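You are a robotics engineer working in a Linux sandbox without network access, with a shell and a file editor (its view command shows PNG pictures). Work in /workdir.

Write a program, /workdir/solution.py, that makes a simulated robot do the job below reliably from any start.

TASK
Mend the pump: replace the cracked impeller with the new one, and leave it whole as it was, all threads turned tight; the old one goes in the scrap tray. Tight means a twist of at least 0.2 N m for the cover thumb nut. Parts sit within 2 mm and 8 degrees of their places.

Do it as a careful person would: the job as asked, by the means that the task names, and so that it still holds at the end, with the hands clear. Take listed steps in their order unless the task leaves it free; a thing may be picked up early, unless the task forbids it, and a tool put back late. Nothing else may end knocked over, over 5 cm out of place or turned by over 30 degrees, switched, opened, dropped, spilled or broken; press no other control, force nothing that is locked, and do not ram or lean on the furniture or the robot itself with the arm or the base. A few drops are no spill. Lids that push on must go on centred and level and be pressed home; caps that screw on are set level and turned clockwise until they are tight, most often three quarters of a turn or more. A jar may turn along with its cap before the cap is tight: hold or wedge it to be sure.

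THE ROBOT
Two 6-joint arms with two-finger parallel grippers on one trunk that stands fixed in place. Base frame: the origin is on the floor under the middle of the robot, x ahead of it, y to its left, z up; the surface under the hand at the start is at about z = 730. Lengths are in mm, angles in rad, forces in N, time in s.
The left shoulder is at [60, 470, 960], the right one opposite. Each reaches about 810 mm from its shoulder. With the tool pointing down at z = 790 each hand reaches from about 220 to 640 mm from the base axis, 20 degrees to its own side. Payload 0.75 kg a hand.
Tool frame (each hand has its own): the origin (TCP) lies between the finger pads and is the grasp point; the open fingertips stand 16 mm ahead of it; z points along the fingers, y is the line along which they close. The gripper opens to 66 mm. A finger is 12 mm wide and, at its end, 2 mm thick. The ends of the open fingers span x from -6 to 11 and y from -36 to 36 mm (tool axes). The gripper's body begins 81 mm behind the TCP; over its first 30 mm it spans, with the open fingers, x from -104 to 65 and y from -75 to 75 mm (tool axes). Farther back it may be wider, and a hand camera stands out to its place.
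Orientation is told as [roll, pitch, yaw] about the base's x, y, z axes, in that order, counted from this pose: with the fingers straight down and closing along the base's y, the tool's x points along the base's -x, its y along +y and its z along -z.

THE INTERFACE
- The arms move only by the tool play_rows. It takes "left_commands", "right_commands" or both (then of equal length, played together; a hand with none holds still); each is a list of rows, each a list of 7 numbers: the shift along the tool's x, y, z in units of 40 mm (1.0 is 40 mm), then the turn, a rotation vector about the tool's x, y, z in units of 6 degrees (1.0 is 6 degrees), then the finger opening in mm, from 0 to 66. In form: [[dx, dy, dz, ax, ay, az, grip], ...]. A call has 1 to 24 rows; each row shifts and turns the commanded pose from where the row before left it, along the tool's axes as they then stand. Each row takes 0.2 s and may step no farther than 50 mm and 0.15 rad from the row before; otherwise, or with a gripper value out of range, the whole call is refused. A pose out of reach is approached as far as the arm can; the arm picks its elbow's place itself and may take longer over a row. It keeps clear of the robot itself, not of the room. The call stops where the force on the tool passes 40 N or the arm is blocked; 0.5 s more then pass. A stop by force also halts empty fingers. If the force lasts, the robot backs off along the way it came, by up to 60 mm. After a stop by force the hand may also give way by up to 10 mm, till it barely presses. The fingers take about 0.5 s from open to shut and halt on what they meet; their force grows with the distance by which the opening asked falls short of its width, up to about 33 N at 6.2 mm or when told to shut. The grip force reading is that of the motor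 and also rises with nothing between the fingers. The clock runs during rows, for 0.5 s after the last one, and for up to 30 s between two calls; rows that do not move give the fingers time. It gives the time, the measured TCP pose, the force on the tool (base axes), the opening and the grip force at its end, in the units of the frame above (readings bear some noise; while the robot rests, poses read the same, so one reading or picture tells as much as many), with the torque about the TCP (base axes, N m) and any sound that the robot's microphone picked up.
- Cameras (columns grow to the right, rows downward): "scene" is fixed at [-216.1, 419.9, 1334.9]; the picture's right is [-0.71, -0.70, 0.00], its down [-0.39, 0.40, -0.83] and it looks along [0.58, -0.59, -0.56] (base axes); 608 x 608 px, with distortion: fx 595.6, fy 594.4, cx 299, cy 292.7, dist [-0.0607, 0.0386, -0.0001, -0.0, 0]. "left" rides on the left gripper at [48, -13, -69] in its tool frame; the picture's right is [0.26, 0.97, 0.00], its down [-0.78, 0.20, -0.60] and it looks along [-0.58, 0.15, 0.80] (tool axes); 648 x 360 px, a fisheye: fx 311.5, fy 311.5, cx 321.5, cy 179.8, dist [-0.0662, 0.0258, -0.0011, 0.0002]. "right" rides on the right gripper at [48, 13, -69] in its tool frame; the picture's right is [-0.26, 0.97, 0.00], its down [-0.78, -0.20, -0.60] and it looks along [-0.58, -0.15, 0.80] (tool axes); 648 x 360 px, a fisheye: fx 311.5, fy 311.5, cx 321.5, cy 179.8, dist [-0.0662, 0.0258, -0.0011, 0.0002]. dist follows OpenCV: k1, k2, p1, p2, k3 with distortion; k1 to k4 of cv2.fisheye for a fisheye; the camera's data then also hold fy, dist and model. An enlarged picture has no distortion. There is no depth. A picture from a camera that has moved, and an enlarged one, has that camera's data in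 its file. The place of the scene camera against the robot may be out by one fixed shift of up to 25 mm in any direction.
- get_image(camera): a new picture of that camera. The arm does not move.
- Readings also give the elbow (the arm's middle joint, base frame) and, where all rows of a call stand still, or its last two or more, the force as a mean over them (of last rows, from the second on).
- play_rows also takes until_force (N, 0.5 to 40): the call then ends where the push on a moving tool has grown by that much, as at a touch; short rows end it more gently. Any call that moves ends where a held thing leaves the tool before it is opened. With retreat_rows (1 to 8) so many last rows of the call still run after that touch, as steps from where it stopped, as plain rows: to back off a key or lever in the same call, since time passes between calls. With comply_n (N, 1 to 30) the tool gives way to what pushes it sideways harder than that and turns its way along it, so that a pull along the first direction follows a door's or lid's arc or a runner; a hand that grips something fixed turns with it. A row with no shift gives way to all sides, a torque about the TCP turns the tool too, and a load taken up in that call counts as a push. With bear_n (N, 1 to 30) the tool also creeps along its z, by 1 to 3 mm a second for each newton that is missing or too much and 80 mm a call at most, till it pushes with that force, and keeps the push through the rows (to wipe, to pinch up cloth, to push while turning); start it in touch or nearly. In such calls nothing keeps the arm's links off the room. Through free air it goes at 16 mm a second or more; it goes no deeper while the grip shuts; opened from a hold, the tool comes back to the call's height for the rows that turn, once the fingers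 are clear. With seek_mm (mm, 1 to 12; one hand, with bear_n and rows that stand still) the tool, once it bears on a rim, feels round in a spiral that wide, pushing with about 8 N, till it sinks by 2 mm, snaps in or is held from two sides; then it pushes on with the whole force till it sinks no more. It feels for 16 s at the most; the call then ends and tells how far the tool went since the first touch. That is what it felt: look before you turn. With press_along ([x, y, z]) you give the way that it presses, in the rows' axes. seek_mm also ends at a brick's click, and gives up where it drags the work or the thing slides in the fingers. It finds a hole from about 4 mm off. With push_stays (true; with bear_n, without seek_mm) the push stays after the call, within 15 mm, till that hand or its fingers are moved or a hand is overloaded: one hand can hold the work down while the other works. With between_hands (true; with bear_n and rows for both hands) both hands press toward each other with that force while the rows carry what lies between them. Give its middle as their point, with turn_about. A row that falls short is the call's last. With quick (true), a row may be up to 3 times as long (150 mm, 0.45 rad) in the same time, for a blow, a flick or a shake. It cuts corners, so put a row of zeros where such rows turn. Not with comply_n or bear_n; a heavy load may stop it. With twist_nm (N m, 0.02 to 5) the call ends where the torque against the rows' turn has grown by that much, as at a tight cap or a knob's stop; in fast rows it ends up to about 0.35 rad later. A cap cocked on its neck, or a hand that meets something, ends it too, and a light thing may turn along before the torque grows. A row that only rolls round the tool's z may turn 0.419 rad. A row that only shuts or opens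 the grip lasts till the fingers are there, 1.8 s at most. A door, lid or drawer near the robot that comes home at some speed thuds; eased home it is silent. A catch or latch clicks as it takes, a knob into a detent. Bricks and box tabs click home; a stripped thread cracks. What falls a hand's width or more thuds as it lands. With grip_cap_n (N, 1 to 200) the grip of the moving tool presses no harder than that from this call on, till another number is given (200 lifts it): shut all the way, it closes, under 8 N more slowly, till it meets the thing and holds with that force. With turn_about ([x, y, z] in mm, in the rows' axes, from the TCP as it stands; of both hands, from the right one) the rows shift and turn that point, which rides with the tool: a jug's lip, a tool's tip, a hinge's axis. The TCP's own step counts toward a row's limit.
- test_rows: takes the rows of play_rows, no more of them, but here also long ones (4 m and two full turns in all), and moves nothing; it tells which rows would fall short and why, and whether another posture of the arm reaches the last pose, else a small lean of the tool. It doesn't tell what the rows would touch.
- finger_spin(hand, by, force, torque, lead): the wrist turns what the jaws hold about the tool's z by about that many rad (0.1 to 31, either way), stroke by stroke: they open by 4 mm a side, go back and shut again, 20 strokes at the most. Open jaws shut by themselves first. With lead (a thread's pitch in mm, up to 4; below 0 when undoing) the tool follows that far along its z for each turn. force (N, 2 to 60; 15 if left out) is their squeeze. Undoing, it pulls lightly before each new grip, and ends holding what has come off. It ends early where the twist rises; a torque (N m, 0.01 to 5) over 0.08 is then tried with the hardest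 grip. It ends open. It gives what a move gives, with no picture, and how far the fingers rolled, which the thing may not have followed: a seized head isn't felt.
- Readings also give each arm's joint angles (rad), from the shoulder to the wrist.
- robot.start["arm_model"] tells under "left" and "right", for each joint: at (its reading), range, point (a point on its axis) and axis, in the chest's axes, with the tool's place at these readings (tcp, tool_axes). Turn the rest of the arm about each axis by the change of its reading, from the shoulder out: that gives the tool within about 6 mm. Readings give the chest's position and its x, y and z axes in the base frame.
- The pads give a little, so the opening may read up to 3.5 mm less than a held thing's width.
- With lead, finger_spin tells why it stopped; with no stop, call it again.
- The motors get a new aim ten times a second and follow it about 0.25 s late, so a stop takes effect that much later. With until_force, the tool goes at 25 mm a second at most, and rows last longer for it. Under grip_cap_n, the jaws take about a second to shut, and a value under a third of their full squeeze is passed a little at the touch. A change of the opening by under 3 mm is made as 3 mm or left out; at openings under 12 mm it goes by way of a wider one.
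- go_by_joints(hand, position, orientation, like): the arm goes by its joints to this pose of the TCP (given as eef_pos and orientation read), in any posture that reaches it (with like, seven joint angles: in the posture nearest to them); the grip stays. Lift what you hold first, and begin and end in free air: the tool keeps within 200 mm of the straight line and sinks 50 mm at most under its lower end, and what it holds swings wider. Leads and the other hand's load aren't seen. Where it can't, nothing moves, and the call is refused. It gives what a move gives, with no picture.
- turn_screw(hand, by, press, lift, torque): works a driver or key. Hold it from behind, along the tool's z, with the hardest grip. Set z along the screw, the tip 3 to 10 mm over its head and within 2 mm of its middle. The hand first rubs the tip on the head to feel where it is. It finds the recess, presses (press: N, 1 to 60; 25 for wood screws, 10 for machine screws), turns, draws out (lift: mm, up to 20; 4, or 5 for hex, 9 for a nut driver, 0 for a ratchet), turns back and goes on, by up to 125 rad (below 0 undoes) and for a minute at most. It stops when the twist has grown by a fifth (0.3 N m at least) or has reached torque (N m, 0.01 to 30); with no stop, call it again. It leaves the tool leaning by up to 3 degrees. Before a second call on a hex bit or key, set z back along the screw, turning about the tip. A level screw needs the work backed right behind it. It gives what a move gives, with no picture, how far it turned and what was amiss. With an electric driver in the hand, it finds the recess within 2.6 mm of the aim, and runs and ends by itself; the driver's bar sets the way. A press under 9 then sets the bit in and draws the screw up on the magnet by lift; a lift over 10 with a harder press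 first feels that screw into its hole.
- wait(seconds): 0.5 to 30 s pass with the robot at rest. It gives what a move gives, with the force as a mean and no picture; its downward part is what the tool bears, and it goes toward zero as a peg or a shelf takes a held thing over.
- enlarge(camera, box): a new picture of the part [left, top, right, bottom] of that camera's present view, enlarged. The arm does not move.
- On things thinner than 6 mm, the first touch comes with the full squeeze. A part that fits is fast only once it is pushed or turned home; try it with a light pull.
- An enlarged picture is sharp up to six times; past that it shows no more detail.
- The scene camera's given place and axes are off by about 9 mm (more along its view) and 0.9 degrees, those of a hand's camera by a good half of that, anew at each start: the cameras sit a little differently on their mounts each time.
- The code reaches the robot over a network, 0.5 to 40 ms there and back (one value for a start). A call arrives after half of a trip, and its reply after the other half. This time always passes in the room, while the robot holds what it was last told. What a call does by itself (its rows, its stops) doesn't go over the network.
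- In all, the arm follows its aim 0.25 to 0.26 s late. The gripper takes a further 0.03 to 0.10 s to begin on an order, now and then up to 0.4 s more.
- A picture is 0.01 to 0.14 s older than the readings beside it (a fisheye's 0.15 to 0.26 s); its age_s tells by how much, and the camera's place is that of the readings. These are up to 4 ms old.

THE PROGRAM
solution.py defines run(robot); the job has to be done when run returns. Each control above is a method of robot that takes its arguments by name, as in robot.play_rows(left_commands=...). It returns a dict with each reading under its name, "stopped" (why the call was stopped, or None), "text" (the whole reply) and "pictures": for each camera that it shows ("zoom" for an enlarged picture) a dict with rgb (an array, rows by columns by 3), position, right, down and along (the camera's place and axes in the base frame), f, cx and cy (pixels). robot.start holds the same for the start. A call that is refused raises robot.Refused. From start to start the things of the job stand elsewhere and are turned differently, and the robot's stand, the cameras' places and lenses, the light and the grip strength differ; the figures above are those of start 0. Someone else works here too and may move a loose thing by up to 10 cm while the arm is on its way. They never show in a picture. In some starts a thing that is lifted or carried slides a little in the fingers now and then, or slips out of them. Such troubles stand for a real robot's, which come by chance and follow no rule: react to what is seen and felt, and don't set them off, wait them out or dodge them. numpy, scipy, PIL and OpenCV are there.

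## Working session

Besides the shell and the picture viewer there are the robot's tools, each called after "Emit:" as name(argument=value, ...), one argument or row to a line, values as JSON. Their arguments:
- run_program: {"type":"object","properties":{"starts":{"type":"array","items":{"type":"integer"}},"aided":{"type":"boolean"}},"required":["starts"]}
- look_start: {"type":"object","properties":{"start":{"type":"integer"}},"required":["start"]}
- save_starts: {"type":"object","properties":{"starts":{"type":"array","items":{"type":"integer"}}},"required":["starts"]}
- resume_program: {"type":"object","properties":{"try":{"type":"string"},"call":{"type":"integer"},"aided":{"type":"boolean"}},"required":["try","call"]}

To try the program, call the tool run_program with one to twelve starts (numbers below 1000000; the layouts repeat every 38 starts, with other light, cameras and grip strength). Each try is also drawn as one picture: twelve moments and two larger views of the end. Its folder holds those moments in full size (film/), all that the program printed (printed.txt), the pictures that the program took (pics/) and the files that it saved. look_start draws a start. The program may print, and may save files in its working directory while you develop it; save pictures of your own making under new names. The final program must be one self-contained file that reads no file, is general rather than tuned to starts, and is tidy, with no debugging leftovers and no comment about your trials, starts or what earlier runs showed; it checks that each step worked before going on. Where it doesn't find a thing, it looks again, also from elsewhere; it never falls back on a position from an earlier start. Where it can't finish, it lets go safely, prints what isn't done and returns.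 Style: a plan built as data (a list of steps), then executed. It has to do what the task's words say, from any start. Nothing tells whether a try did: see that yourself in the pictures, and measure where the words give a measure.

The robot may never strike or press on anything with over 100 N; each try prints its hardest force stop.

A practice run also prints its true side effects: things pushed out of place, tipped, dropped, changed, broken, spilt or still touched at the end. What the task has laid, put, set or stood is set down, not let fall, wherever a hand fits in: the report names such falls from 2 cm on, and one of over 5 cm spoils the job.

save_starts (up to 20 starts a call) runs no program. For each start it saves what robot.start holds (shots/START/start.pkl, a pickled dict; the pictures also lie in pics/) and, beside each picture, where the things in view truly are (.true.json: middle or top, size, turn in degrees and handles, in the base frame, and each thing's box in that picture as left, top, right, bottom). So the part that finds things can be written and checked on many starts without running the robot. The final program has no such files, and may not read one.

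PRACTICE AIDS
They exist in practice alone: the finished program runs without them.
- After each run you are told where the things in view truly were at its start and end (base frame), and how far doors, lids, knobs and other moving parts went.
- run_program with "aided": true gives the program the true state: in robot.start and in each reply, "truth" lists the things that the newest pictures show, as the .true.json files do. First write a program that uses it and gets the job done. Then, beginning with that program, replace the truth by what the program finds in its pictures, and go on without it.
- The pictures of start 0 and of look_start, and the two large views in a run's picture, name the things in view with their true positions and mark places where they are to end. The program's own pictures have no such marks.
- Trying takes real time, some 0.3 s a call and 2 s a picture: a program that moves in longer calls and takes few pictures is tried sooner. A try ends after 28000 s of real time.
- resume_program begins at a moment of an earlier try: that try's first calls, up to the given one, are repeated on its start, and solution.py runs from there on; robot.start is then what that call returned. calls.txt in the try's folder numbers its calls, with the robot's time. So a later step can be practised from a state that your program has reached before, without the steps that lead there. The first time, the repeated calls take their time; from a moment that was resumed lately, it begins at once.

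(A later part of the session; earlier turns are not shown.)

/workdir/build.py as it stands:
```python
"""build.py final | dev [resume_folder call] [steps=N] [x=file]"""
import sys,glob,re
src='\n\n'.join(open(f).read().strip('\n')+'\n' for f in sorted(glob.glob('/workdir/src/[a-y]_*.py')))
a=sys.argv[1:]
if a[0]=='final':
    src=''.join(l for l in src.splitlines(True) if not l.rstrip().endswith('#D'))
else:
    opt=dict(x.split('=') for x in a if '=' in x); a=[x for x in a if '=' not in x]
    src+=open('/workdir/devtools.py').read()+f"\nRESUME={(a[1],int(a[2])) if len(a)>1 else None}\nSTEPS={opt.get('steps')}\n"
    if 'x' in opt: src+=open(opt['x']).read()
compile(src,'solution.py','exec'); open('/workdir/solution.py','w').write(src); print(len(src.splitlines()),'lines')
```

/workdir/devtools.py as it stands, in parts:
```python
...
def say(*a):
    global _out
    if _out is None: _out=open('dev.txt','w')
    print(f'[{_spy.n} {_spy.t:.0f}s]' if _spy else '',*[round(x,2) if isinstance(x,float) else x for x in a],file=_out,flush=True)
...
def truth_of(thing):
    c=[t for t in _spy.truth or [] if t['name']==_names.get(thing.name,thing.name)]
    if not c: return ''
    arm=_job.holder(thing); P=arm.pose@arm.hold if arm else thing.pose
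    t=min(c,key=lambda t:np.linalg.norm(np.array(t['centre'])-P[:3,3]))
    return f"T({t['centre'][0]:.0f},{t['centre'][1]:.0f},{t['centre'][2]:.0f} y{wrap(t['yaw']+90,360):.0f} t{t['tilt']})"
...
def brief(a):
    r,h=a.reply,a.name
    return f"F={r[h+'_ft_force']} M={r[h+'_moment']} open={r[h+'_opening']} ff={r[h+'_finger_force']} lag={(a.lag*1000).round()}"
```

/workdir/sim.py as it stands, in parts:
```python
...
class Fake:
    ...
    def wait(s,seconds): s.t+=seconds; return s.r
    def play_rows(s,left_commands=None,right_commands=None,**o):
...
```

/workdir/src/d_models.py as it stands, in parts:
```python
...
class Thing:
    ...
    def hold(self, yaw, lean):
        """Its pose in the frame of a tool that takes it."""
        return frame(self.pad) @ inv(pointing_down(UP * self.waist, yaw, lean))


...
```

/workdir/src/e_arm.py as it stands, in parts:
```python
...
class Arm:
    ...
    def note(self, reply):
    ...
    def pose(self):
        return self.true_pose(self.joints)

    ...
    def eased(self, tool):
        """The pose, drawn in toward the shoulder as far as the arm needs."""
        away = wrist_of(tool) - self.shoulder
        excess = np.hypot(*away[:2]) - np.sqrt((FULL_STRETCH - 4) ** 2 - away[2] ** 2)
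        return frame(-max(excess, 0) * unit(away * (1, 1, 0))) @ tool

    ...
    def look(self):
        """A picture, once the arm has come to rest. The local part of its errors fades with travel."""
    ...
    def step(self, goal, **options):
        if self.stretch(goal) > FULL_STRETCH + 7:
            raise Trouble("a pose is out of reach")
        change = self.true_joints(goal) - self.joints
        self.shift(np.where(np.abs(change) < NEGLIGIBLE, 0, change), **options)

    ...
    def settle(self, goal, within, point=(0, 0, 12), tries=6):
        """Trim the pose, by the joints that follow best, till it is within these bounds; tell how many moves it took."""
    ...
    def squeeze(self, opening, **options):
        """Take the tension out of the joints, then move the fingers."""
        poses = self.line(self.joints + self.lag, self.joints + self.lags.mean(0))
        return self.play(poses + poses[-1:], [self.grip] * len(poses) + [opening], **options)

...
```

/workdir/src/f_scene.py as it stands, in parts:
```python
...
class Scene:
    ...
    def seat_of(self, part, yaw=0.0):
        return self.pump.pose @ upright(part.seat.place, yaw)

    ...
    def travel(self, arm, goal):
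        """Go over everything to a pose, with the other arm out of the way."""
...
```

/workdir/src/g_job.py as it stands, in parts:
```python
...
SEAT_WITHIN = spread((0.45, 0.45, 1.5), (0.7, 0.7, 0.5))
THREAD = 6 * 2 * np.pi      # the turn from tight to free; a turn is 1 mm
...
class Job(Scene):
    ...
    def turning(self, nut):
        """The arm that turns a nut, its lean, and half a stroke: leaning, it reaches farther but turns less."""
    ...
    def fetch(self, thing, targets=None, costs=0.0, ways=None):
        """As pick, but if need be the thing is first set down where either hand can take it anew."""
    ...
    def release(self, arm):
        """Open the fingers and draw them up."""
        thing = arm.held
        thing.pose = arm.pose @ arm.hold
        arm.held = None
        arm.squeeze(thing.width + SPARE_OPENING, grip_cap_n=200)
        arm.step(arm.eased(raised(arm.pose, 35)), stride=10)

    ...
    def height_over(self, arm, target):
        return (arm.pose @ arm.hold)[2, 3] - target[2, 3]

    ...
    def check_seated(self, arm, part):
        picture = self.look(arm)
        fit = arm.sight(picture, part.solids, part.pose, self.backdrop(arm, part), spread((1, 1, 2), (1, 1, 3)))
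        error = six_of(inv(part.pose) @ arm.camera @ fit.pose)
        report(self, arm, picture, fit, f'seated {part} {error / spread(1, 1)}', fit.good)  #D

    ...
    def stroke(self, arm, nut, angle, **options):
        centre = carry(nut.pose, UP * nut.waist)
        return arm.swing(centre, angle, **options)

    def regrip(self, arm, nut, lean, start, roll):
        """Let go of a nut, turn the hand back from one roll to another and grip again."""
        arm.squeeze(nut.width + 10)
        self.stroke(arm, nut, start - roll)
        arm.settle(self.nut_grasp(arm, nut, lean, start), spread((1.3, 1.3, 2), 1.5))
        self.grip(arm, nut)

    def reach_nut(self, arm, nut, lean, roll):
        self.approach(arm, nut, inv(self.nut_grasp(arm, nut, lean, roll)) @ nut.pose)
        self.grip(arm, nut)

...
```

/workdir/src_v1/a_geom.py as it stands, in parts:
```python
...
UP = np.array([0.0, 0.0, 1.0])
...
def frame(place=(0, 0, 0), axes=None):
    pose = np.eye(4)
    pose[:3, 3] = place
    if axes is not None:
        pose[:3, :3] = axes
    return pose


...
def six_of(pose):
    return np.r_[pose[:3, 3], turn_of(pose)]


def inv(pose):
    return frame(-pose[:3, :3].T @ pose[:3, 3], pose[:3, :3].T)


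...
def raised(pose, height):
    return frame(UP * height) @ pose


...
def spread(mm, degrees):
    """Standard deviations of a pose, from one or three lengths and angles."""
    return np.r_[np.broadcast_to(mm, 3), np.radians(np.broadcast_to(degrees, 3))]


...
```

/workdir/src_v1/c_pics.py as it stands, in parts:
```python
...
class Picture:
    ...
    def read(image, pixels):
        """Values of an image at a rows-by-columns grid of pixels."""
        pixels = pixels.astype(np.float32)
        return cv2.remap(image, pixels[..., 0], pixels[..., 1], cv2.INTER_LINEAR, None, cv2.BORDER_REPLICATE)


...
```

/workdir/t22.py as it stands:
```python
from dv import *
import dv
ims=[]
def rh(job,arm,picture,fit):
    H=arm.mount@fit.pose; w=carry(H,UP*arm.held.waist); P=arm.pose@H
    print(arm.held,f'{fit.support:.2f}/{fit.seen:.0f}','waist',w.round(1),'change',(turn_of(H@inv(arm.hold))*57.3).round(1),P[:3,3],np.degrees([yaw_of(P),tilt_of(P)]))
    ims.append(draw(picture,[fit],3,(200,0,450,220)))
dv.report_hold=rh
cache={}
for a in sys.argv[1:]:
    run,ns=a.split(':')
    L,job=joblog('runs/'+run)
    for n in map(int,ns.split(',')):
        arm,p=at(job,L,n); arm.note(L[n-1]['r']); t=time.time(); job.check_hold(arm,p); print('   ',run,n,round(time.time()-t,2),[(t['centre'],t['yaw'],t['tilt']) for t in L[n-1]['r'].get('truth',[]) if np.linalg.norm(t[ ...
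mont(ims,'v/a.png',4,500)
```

View /workdir/v/a.png

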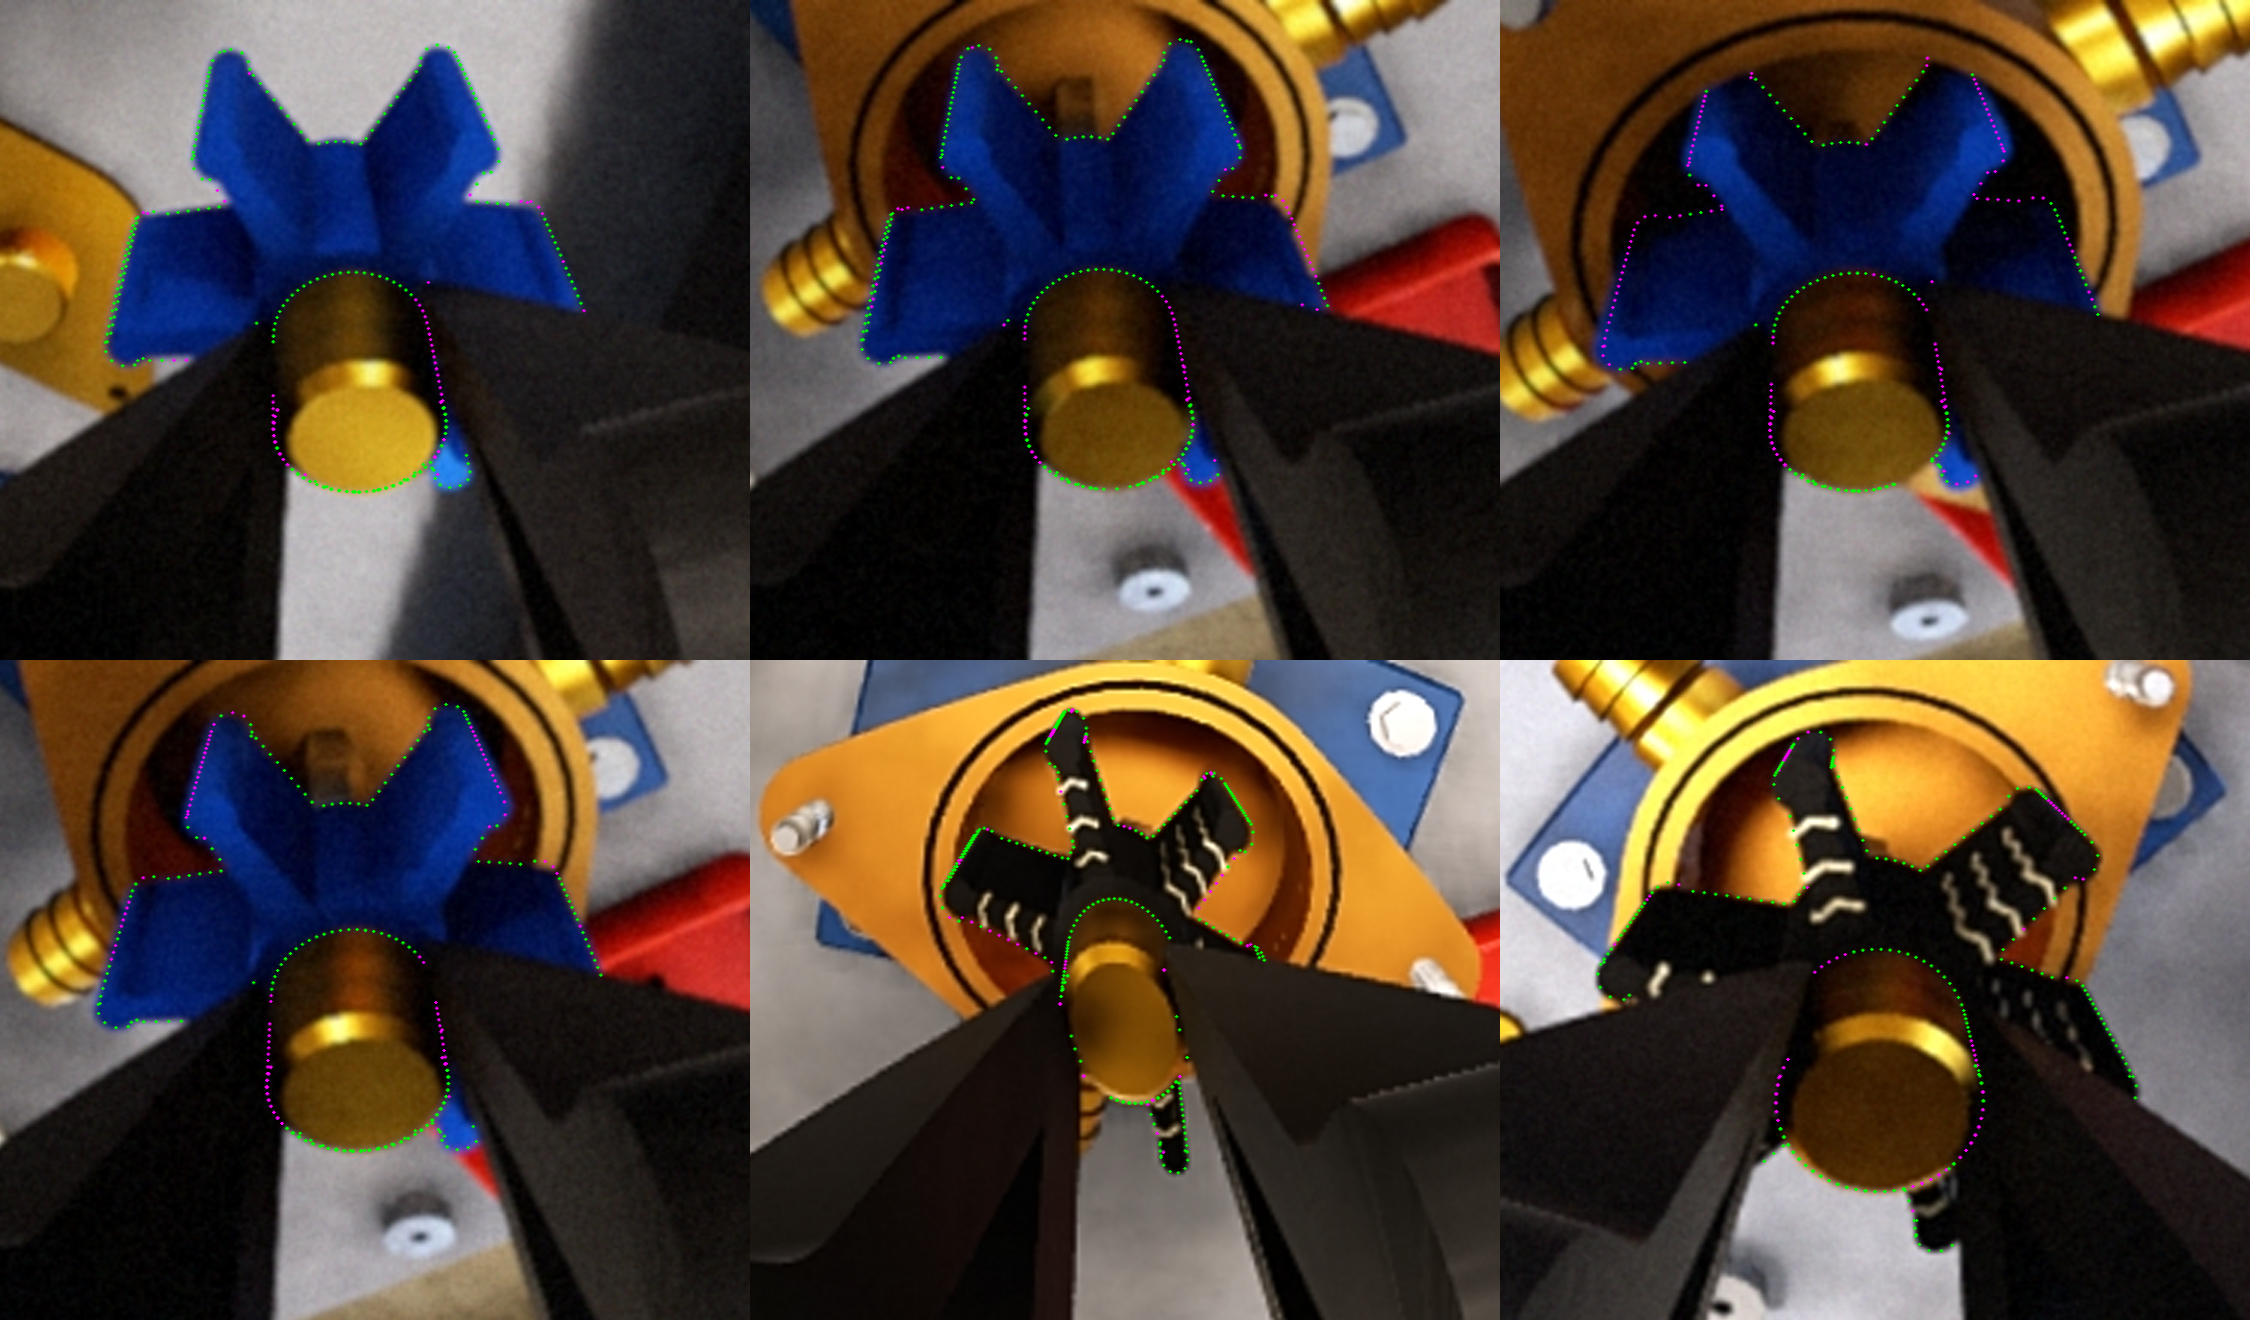

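```bash
cd /workdir && sed -i "s/if np.linalg.norm(t\['centre'\]/if 'centre' in t and np.linalg.norm(t['centre']/" t22.py && python t22.py 022_start0:226,230,250,253,272 022_start7:205,184 022_start1:70,134,139,158,187
```

```text
new impeller 0.77/281 waist [ 1.1 -0.4 11.1] change [ 0.3  0.3 -0.8] [ 271.   -198.03  846.93] [-20.98   1.04]
    022_start0 226 0.24 [([274.0, -204.0, 869.0], 129.0, 1)]
new impeller 0.72/280 waist [ 1.  -0.5 11.6] change [ 0.9 -1.3  0.3] [345.04  46.87 824.16] [-60.47   1.01]
    022_start0 230 0.25 [([346.0, 42.0, 847.0], 89.0, 3)]
new impeller 0.50/240 waist [ 0.5 -0.5 12. ] change [-0.6 -3.8  1.5] [346.93  51.38 798.44] [-61.39   4.24]
    022_start0 250 1.9 [([349.0, 43.0, 822.0], 88.0, 6)]
new impeller 0.68/269 waist [ 1.6 -0.3 10.5] change [ 0.4 -1.6  0.3] [346.19  51.03 818.48] [-61.76   5.69]
    022_start0 253 1.91 [([349.0, 43.0, 841.0], 88.0, 6)]
new impeller 0.43/142 waist [-0.1 -0.4 13.7] change [ 0.8 10.7 -1.2] [347.15  46.48 778.65] [-59.17  10.41]
    022_start0 272 1.84 [([350.0, 45.0, 804.0], 90.0, 0)]
cracked impeller 0.83/222 waist [ 1.7 -0.  21.4] change [ 0.  -0.7  0.3] [ 441.77 -106.24  831.99] [-0.36  0.57]
    022_start7 205 2.1 [([447.0, -108.0, 854.0], -90.0, 0)]
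cover 0.90/176 waist [ 2.   0.  15.2] change [ 0.2  0.6 -3.8] [ 410.42 -251.92  752.82] [-56.54   0.35]
    022_start7 184 0.09 [([416.0, -253.0, 763.0], -146.0, 0)]
left thumb nut 0.71/147 waist [ 0.1 -0.  14.1] change [-0.1  1.1  0.2] [307.49  22.07 754.22] [179.6    1.07]
    022_start1 70 0.54 [([310.0, 38.0, 760.0], 127.0, 2)]
right thumb nut 0.87/142 waist [ 0.9 -0.1 19.1] change [ 2.4 -0.8 -0.7] [446.27 -77.37 833.57] [0.7  2.62]
    022_start1 134 0.54 [([448.0, -60.0, 840.0], -83.0, 6)]
right thumb nut 0.89/139 waist [ 0.7 -0.3 19.4] change [ 3.2  0.2 -0.2] [ 458.66 -172.91  758.34] [-149.83    3.26]
    022_start1 139 0.52 [([462.0, -156.0, 765.0], 128.0, 5)]
cover 0.84/188 waist [ 1.5 -0.  11.7] change [-0.3 -6.6  0.1] [446.65 -23.   837.66] [-0.02  4.71]
    022_start1 158 0.11 [([448.0, -7.0, 848.0], -90.0, 5)]
cracked impeller 0.74/268 waist [ 2.6  0.  13. ] change [ 0.1 -4.2  0.4] [446.43 -19.13 833.07] [-0.46  2.15]
    022_start1 187 0.2 [([448.0, -1.0, 856.0], -90.0, 2)]
```

View /workdir/v/a.png

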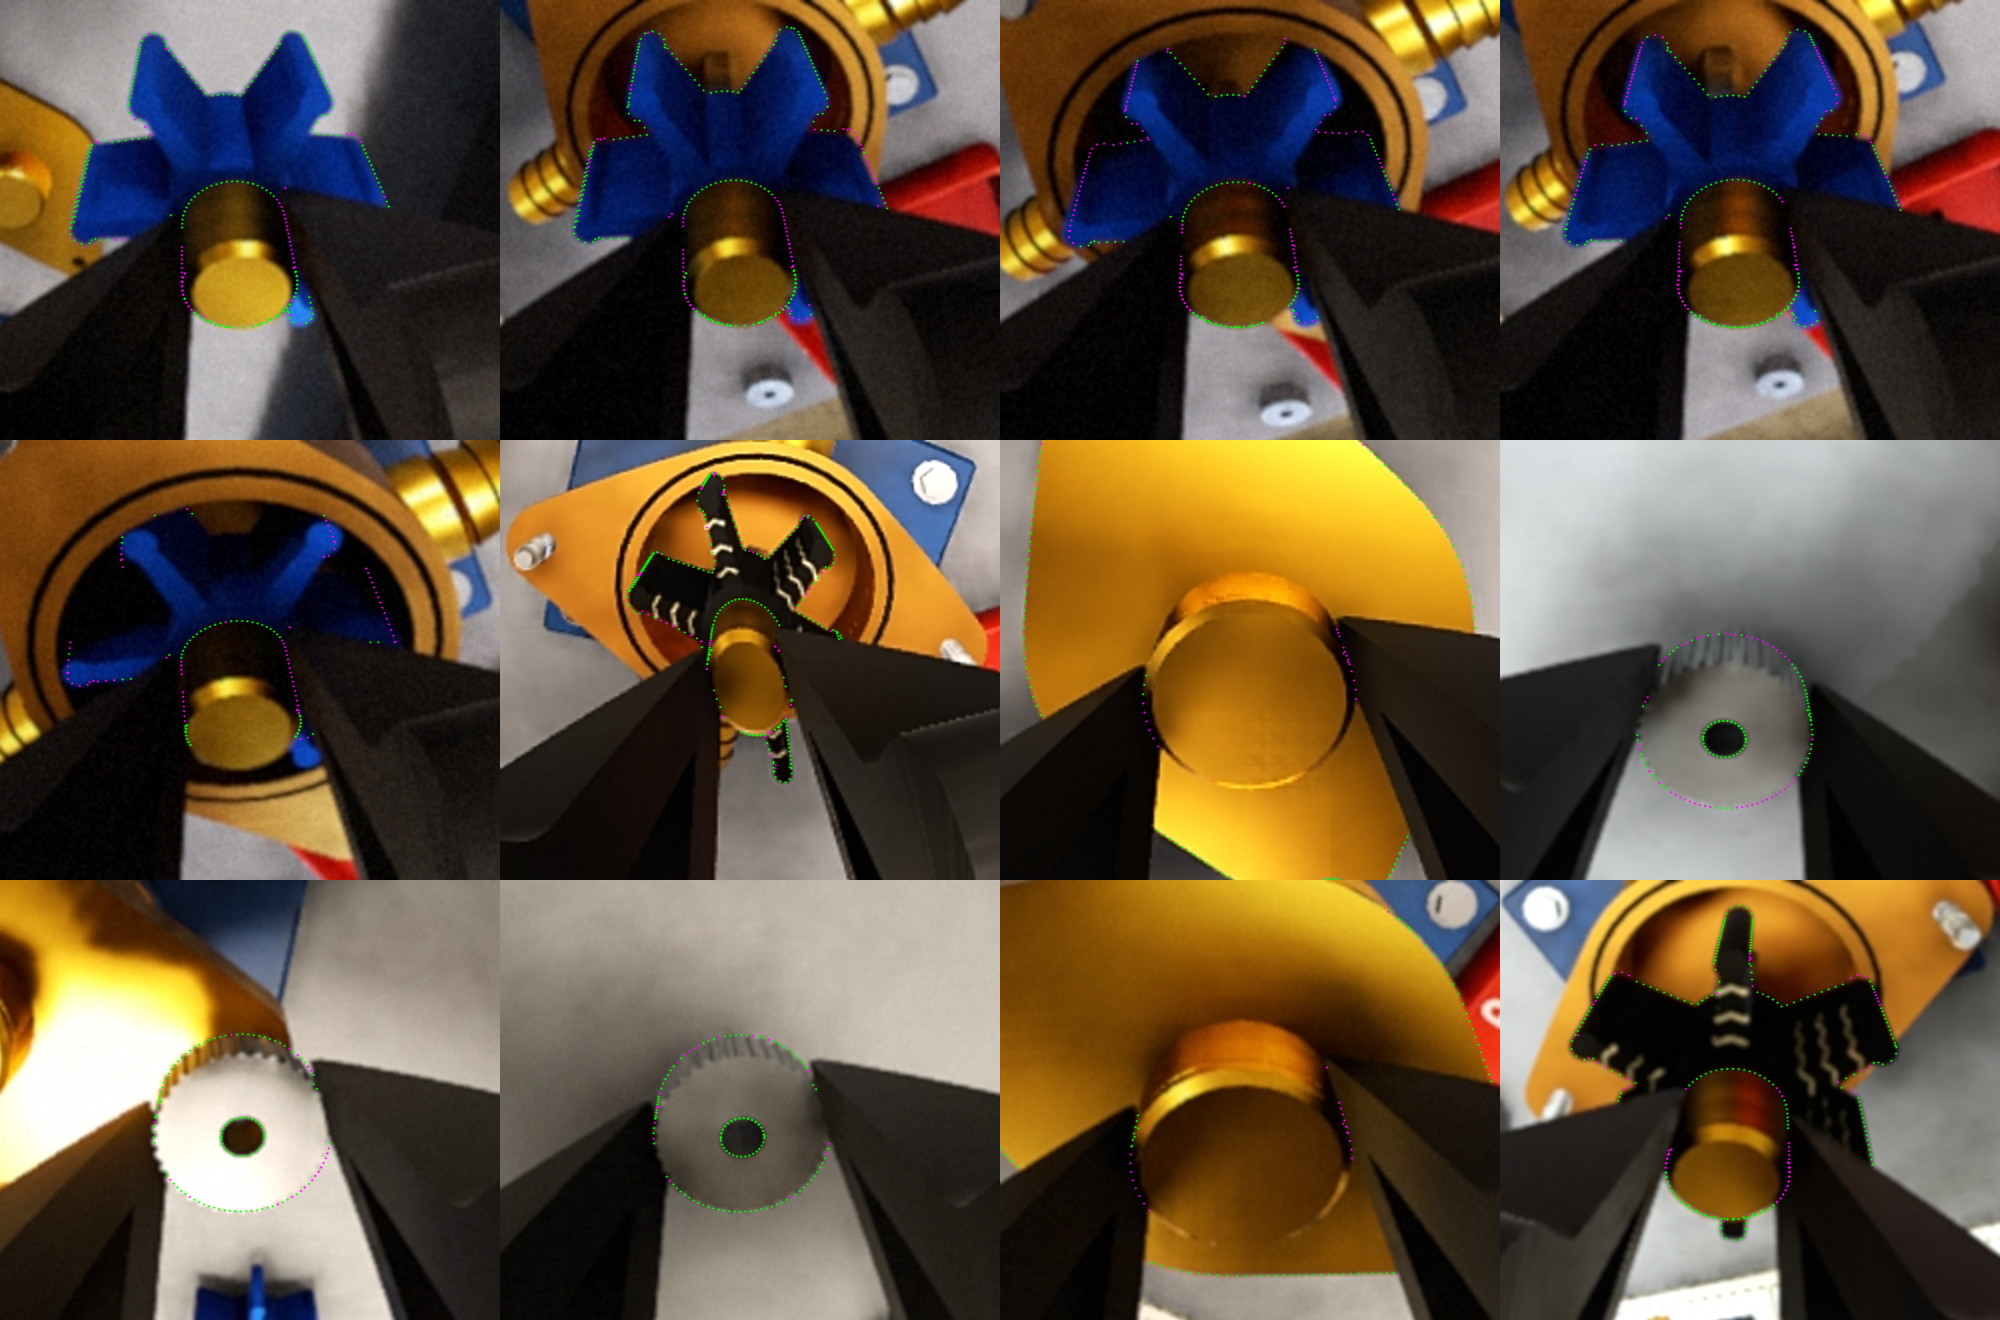

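```bash
cd /workdir && cat > x_seek.py <<'E'
def seek(job,arm,target,force,width):
    down=arm.pose[:3,:3].T@-UP
    say('before seek',six_of(inv(target)@arm.pose@arm.hold)/spread(1,1),truth_of(arm.held),brief(arm))
    r=arm.note(job.robot.play_rows(**{arm.name+'_commands':[[0]*6+[arm.grip]]*2},bear_n=force,seek_mm=width,press_along=down.tolist()))
    say('SEEK',r['stopped'],'|',[l for l in r['text'].splitlines() if not l.startswith(('left','right','chest','time'))],[k for k in r if not k.startswith(('left','right','chest','time'))])
    say('after seek',six_of(inv(target)@arm.pose@arm.hold)/spread(1,1),truth_of(arm.held),brief(arm))
    arm.command=arm.reading
    arm.note(job.robot.wait(seconds=0.5))
    say('after wait',six_of(inv(target)@arm.pose@arm.hold)/spread(1,1),truth_of(arm.held),brief(arm))
def experiment(job):
  try:
    for part in (job.new,job.cover,job.nuts[1]):
        seat=part.seat
        targets = np.array([job.seat_of(part, yaw) for yaw in np.arange(0, 6.28, part.seat.period)])
        arm, target = job.fetch(part, targets)
        if part is job.cover:
            above = raised(target, seat.entry + 20) @ inv(arm.hold)
            job.travel(arm, arm.eased(min((above @ frame((0, y, 0)) for y in (-70, 70)), key=arm.stretch)))
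            job.look(arm)
        job.travel(arm, raised(target, seat.entry + 14) @ inv(arm.hold))
        offs=((0,0),(2,0),(0,-2.5),(-1.2,1.2))
        for k,(x,y) in enumerate(offs):
            job.look(arm)
            aim = frame((x, y, 0)) @ target
            arm.step(raised(aim, seat.entry + 5) @ inv(arm.hold), stride=5)
            arm.settle(raised(aim, seat.entry + 3) @ inv(arm.hold), SEAT_WITHIN, arm.hold[:3, 3],tries=3)
            say('TRIAL',part,x,y)
            seek(job,arm,target,6 if part is job.new else 10,4)
            job.look(arm)
            if k<len(offs)-1:
                say('lags',(arm.lags*1000).round())
                arm.step(raised(arm.pose, seat.entry + 10 - job.height_over(arm, target)), stride=4, free=False)
                say('lifted',six_of(inv(target)@arm.pose@arm.hold)/spread(1,1),brief(arm))
        job.release(arm)
        part.seated, part.pose = True, raised(target,seat.rest)
        job.check_seated(arm, part)
    nut=job.nuts[1]; nut.undone=THREAD
    arm,lean,half=job.turning(nut)
    job.reach_nut(arm,nut,lean,half)
    for k in range(3):
        job.stroke(arm,nut,-2*half); nut.undone-=2*half
        say('stroke',truth_of(nut),brief(arm))
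        job.regrip(arm,nut,lean,half,-half)
  except Trouble as t: say('TROUBLE',t)
E
python build.py dev 022_start0 208 x=x_seek.py
```

```text
1530 lines
```

Emit:
resume_program(
  try="022_start0",
  call=208,
  aided=true,
)

```text
start 0: the program ran to its end; ended at 476 s after 51 calls; force stops 0; side effects: pump impeller is still touched; picture: runs/023_start0/film.png
truly, at the start (base frame, mm): new impeller middle [271.0, -202.0, 752.0], turned 128.0 degrees; pump cover middle [350.0, 45.0, 821.0], turned -90.0 degrees; cover thumb nut middle [350.0, 99.0, 822.0], turned -90.0 degrees; cover thumb nut middle [350.0, -9.0, 822.0], turned -90.0 degrees; pump scrap top [340.0, 195.0, 734.0], turned -90.0 degrees; scrap tray middle [340.0, 195.0, 741.0], turned -90.0 degrees; leaflet middle [639.0, 18.0, 856.0], turned -82.0 degrees; black lead boot middle [425.0, -381.0, 754.0], turned 0.0 degrees; black coil lead middle [540.0, -381.0, 752.0]
truly, at the end (base frame, mm): new impeller middle [353.0, 42.0, 832.0], turned 94.0 degrees; pump cover middle [347.0, -114.0, 741.0], turned -60.0 degrees; cover thumb nut middle [436.0, 237.0, 737.0], turned -138.0 degrees; cover thumb nut middle [420.0, -85.0, 737.0], turned 132.0 degrees; cracked impeller middle [341.0, 194.0, 756.0], turned -75.0 degrees; pump scrap top [340.0, 195.0, 734.0], turned -90.0 degrees; scrap tray middle [340.0, 195.0, 741.0], turned -90.0 degrees; leaflet middle [639.0, 18.0, 856.0], turned -82.0 degrees; black lead boot middle [425.0, -381.0, 754.0], turned 0.0 degrees
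The pump is mended.
```

```bash
cd /workdir; cut -c1-420 runs/023_start0/dev.txt | tail -42
```

```text
[229 402s] r pump OK 0.91/251 arm [-0.7  0.2  0.3 -0.3 -0.1 -0. ]  
[230 406s]    settled 0 [-0.41  0.33 -0.08] [0.15 0.21 0.16]
[230 406s] TRIAL new impeller 0 0
[230 406s] before seek [ 0.49  0.19 31.08  0.1  -0.24 -0.16] T(350,44,835 y-180 t0) F=[1.6, 3.3, 2.4] M=[-0.25, 0.08, -0.01] open=15.6 ff=3.2 lag=[-1.  6.  8.  4. -2. -4.]
[231 412s] SEEK stopped in row 2 (right hand): it sank and bears again, or is held from two sides; the commanded pose is now the measured one | ['the right tool went since the first touch: [-0.1, 0.2, -23.5]', 'stopped in row 2 (right hand): it sank and bears again, or is held from two sides; the commanded pose is now the measured one'] ['stopped', 'text', 'the right tool went since the first touch', 'stopped in row 
[231 412s] after seek [-0.31  1.14 -0.49  0.48  0.27 -0.17] T(350,45,804 y-180 t0) F=[-2.9, -3.3, 1.1] M=[0.15, -0.19, -0.03] open=17.7 ff=6.0 lag=[  0. -30. -35.  -6.  87.   8.]
[232 412s] after wait [-0.28  1.1  -0.4   0.44  0.23 -0.11] T(350,45,804 y-180 t0) F=[-2.1, -3.0, 0.6] M=[0.08, -0.13, -0.04] open=17.7 ff=5.7 lag=[-0. -1.  2.  0. -2.  1.]
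[234 414s] r hold new impeller 0.43/199 waist [2.8 0.  9. ] change [-0.1  0.8  0.4] (346.8,50.1,782.7 y-60.5 t0.4) T(350,45,804 y-180 t0) open 17.7
[234 414s] r pump OK 0.95/421 arm [ 0.1  0.2  0.3 -0.1 -0.1 -0. ]  
[234 414s] lags [[  0. -18.  -5.   2.  -4.  -2.]
 [  2.   9.   9.   2.   2.  -2.]]
[235 419s] lifted [ 1.19 -1.54 30.34 -0.32  0.03  0.08] F=[0.3, -1.0, -5.6] M=[0.19, -0.11, -0.02] open=17.7 ff=2.4 lag=[  2. -30.  -8.  -2.  -0.   4.]
[237 420s] r hold new impeller 0.69/277 waist [ 1.2  0.  12. ] change [ 0.7 -1.2  0.6] (346.6,51.1,811.5 y-60.7 t1.0) T(350,46,834 y-180 t1) open 17.7
[237 420s] r pump OK 0.91/277 arm [-0.2  0.1 -0.  -0.1 -0.  -0. ]  
[241 427s]    settled 3 [-0.84  0.82  1.87] [-0.13  0.09  0.04]
[241 427s] TRIAL new impeller 2 0
[241 427s] before seek [ 2.13  2.05 29.13  0.15  0.06 -0.04] T(353,44,833 y-179 t0) F=[-6.2, -11.1, -0.8] M=[0.18, -0.14, -0.01] open=17.7 ff=2.8 lag=[ 4.  9. -2. -1. -2.  4.]
[242 432s] SEEK stopped in row 2 (right hand): it sank and bears again, or is held from two sides; the commanded pose is now the measured one | ['the right tool went since the first touch: [-1.1, 0.1, -17.8]', 'stopped in row 2 (right hand): it sank and bears again, or is held from two sides; the commanded pose is now the measured one'] ['stopped', 'text', 'the right tool went since the first touch', 'stopped in row 
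[242 432s] after seek [-1.58  1.68  9.57 -0.65  0.36  0.23] T(350,45,816 y173 t1) F=[-4.5, -4.5, -1.3] M=[0.16, -0.17, -0.01] open=17.7 ff=2.4 lag=[  3. -31.   7. -15.  19.  14.]
[243 434s] after wait [-1.58  1.68  9.67 -0.65  0.36  0.23] T(350,45,816 y173 t1) F=[-3.7, -5.5, -0.7] M=[0.14, -0.17, -0.04] open=17.7 ff=2.0 lag=[ 0.  0.  0.  0. -0. -0.]
[245 434s] r hold new impeller 0.47/207 waist [ 2.2 -0.2 10.4] change [0.1 0.3 6. ] (346.2,50.9,793.1 y-65.7 t2.1) T(350,45,816 y173 t1) open 17.7
[245 434s] r pump OK 0.91/384 arm [ 0.  -0.1  0.1 -0.  -0.   0. ]  
[245 434s] lags [[ -1. -17.  -7.   2.  -6.  -2.]
 [  2.  11.   7.   2.  -1.  -2.]]
[246 440s] lifted [ 0.19 -1.17 29.41 -2.39  0.81 -5.6 ] F=[-0.4, -1.7, -4.9] M=[0.2, -0.2, 0.0] open=16.7 ff=1.2 lag=[  2. -28. -14.  -1.   7.   3.]
[248 441s] r hold new impeller 0.66/281 waist [ 1.8 -0.2 15.1] change [ 0.9 -0.2 -2.8] (346.8,50.8,807.9 y-63.1 t1.1) T(350,46,830 y177 t1) open 16.7
[248 441s] r pump OK 0.88/313 arm [-0.2  0.1  0.2 -0.   0.  -0. ]  
[252 448s]    settled 3 [ 0.21 -0.08 -0.43] [-0.02 -0.12 -0.27]
[252 448s] TRIAL new impeller 0 -2.5
[252 448s] before seek [ 1.99 -1.39 31.43 -0.09  0.07  0.27] T(350,43,836 y178 t5) F=[4.3, 6.5, -3.5] M=[-0.1, 0.04, 0.02] open=16.7 ff=1.0 lag=[ -4. -30.  -0.   5.  -3.  -1.]
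[253 468s] SEEK None | ['the right tool went since the first touch: [1.8, -5.6, -1.6]'] ['stopped', 'text', 'the right tool went since the first touch', 'truth', 'pictures']
[253 468s] after seek [ 2.86  5.4  20.74  2.83  2.13 -0.22] T(353,44,832 y-176 t19) F=[-1.1, -2.6, 9.1] M=[0.2, -0.01, -0.02] open=17.0 ff=4.8 lag=[  6.  -7. -93. -15. 126.  23.]
[254 469s] after wait [ 3.26  5.37 20.84  2.88  2.01 -0.13] T(353,44,832 y-176 t19) F=[-0.2, -1.5, 7.1] M=[0.15, 0.0, -0.03] open=17.0 ff=5.0 lag=[-0.  1. -1.  2. -0.  1.]
[256 470s] r hold new impeller 0.63/246 waist [3.5 0.3 7.1] change [ -6.2 -15.2  -2.6] (349.7,55.8,811.9 y-56.1 t19.1) T(353,44,832 y-176 t19) open 17.0
[256 470s] r pump OK 0.92/276 arm [-0.   0.4  0.  -0.1 -0.   0. ]  
[256 470s] lags [[ -1. -31.  -4.   2.  -8.  -7.]
 [  2.   2.  10.   2.  -2.  -5.]]
[257 475s] lifted [-2.25  2.11 29.66  7.96 16.63  3.8 ] F=[-0.6, -0.3, -4.4] M=[0.21, -0.12, -0.02] open=16.7 ff=3.5 lag=[ -1. -39. -14.   5.   2.  -6.]
[259 476s] r hold new impeller 0.68/258 waist [2.7 0.  9. ] change [2.1 1.  0.2] (349.0,53.7,810.4 y-56.7 t17.0) T(353,42,832 y-176 t17) open 16.7
[259 476s] r pump OK 0.93/328 arm [-0.2 -0.2  0.1 -0.  -0.   0. ]  
[259 476s] TROUBLE a pose is out of reach
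[259 476s] DONE experiment cpu 23.27
```

```bash
cd /workdir && python - <<'E'
s=open('x_seek.py').read()
s=s.replace("offs=((0,0),(2,0),(0,-2.5),(-1.2,1.2))","offs=((0,0),(2,0),(0,-2.5),(-1.2,1.2)) if part is not job.new else ((0,0),(1.5,0),(0,0),(0,-1.5),(0,0),(0,0))")
s=s.replace("            job.look(arm)\n            aim","            if part is job.new:\n                arm.squeeze(0,grip_cap_n=(8,8,15,15,200,6)[k]); arm.note(job.robot.wait(seconds=1))\n            job.look(arm)\n            aim")
s=s.replace("seek(job,arm,target,6 if part is job.new else 10,4)","seek(job,arm,target,8 if part is job.new else 10,2 if part is job.new else 4)")
s=s.replace(""",'|',[l for l in r['text'].splitlines() if not l.startswith(('left','right','chest','time'))],[k for k in r if not k.startswith(('left','right','chest','time'))])""",""",[l for l in r['text'].splitlines() if 'first touch' in l])""")
open('x_seek.py','w').write(s)
E
python build.py dev 022_start0 208 x=x_seek.py
```

```text
1532 lines
```

Emit:
resume_program(
  try="022_start0",
  call=208,
  aided=true,
)

```text
start 0: the program ran to its end; ended at 893 s after 265 calls; force stops 0; side effects: pump nut1 is still touched; picture: runs/024_start0/film.png
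truly, at the start (base frame, mm): new impeller middle [271.0, -202.0, 752.0], turned 128.0 degrees; pump cover middle [350.0, 45.0, 821.0], turned -90.0 degrees; cover thumb nut middle [350.0, 99.0, 822.0], turned -90.0 degrees; cover thumb nut middle [350.0, -9.0, 822.0], turned -90.0 degrees; pump scrap top [340.0, 195.0, 734.0], turned -90.0 degrees; scrap tray middle [340.0, 195.0, 741.0], turned -90.0 degrees; leaflet middle [639.0, 18.0, 856.0], turned -82.0 degrees; black lead boot middle [425.0, -381.0, 754.0], turned 0.0 degrees; black coil lead middle [540.0, -381.0, 752.0]
truly, at the end (base frame, mm): pump cover middle [350.0, 44.0, 821.0], turned -90.0 degrees; cover thumb nut middle [436.0, 237.0, 737.0], turned -138.0 degrees; cover thumb nut middle [350.0, -9.0, 825.0], turned -42.0 degrees; cracked impeller middle [341.0, 194.0, 756.0], turned -75.0 degrees; pump scrap top [340.0, 195.0, 734.0], turned -90.0 degrees; scrap tray middle [340.0, 195.0, 741.0], turned -90.0 degrees; leaflet middle [639.0, 18.0, 856.0], turned -82.0 degrees; black lead boot middle [425.0, -381.0, 754.0], turned 0.0 degrees; black coil lead middle [540.0, -381.0, 752.0]; red lead boot middle [425.0, -443.0, 754.0], turned 0.0 degrees
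The pump is mended.
```

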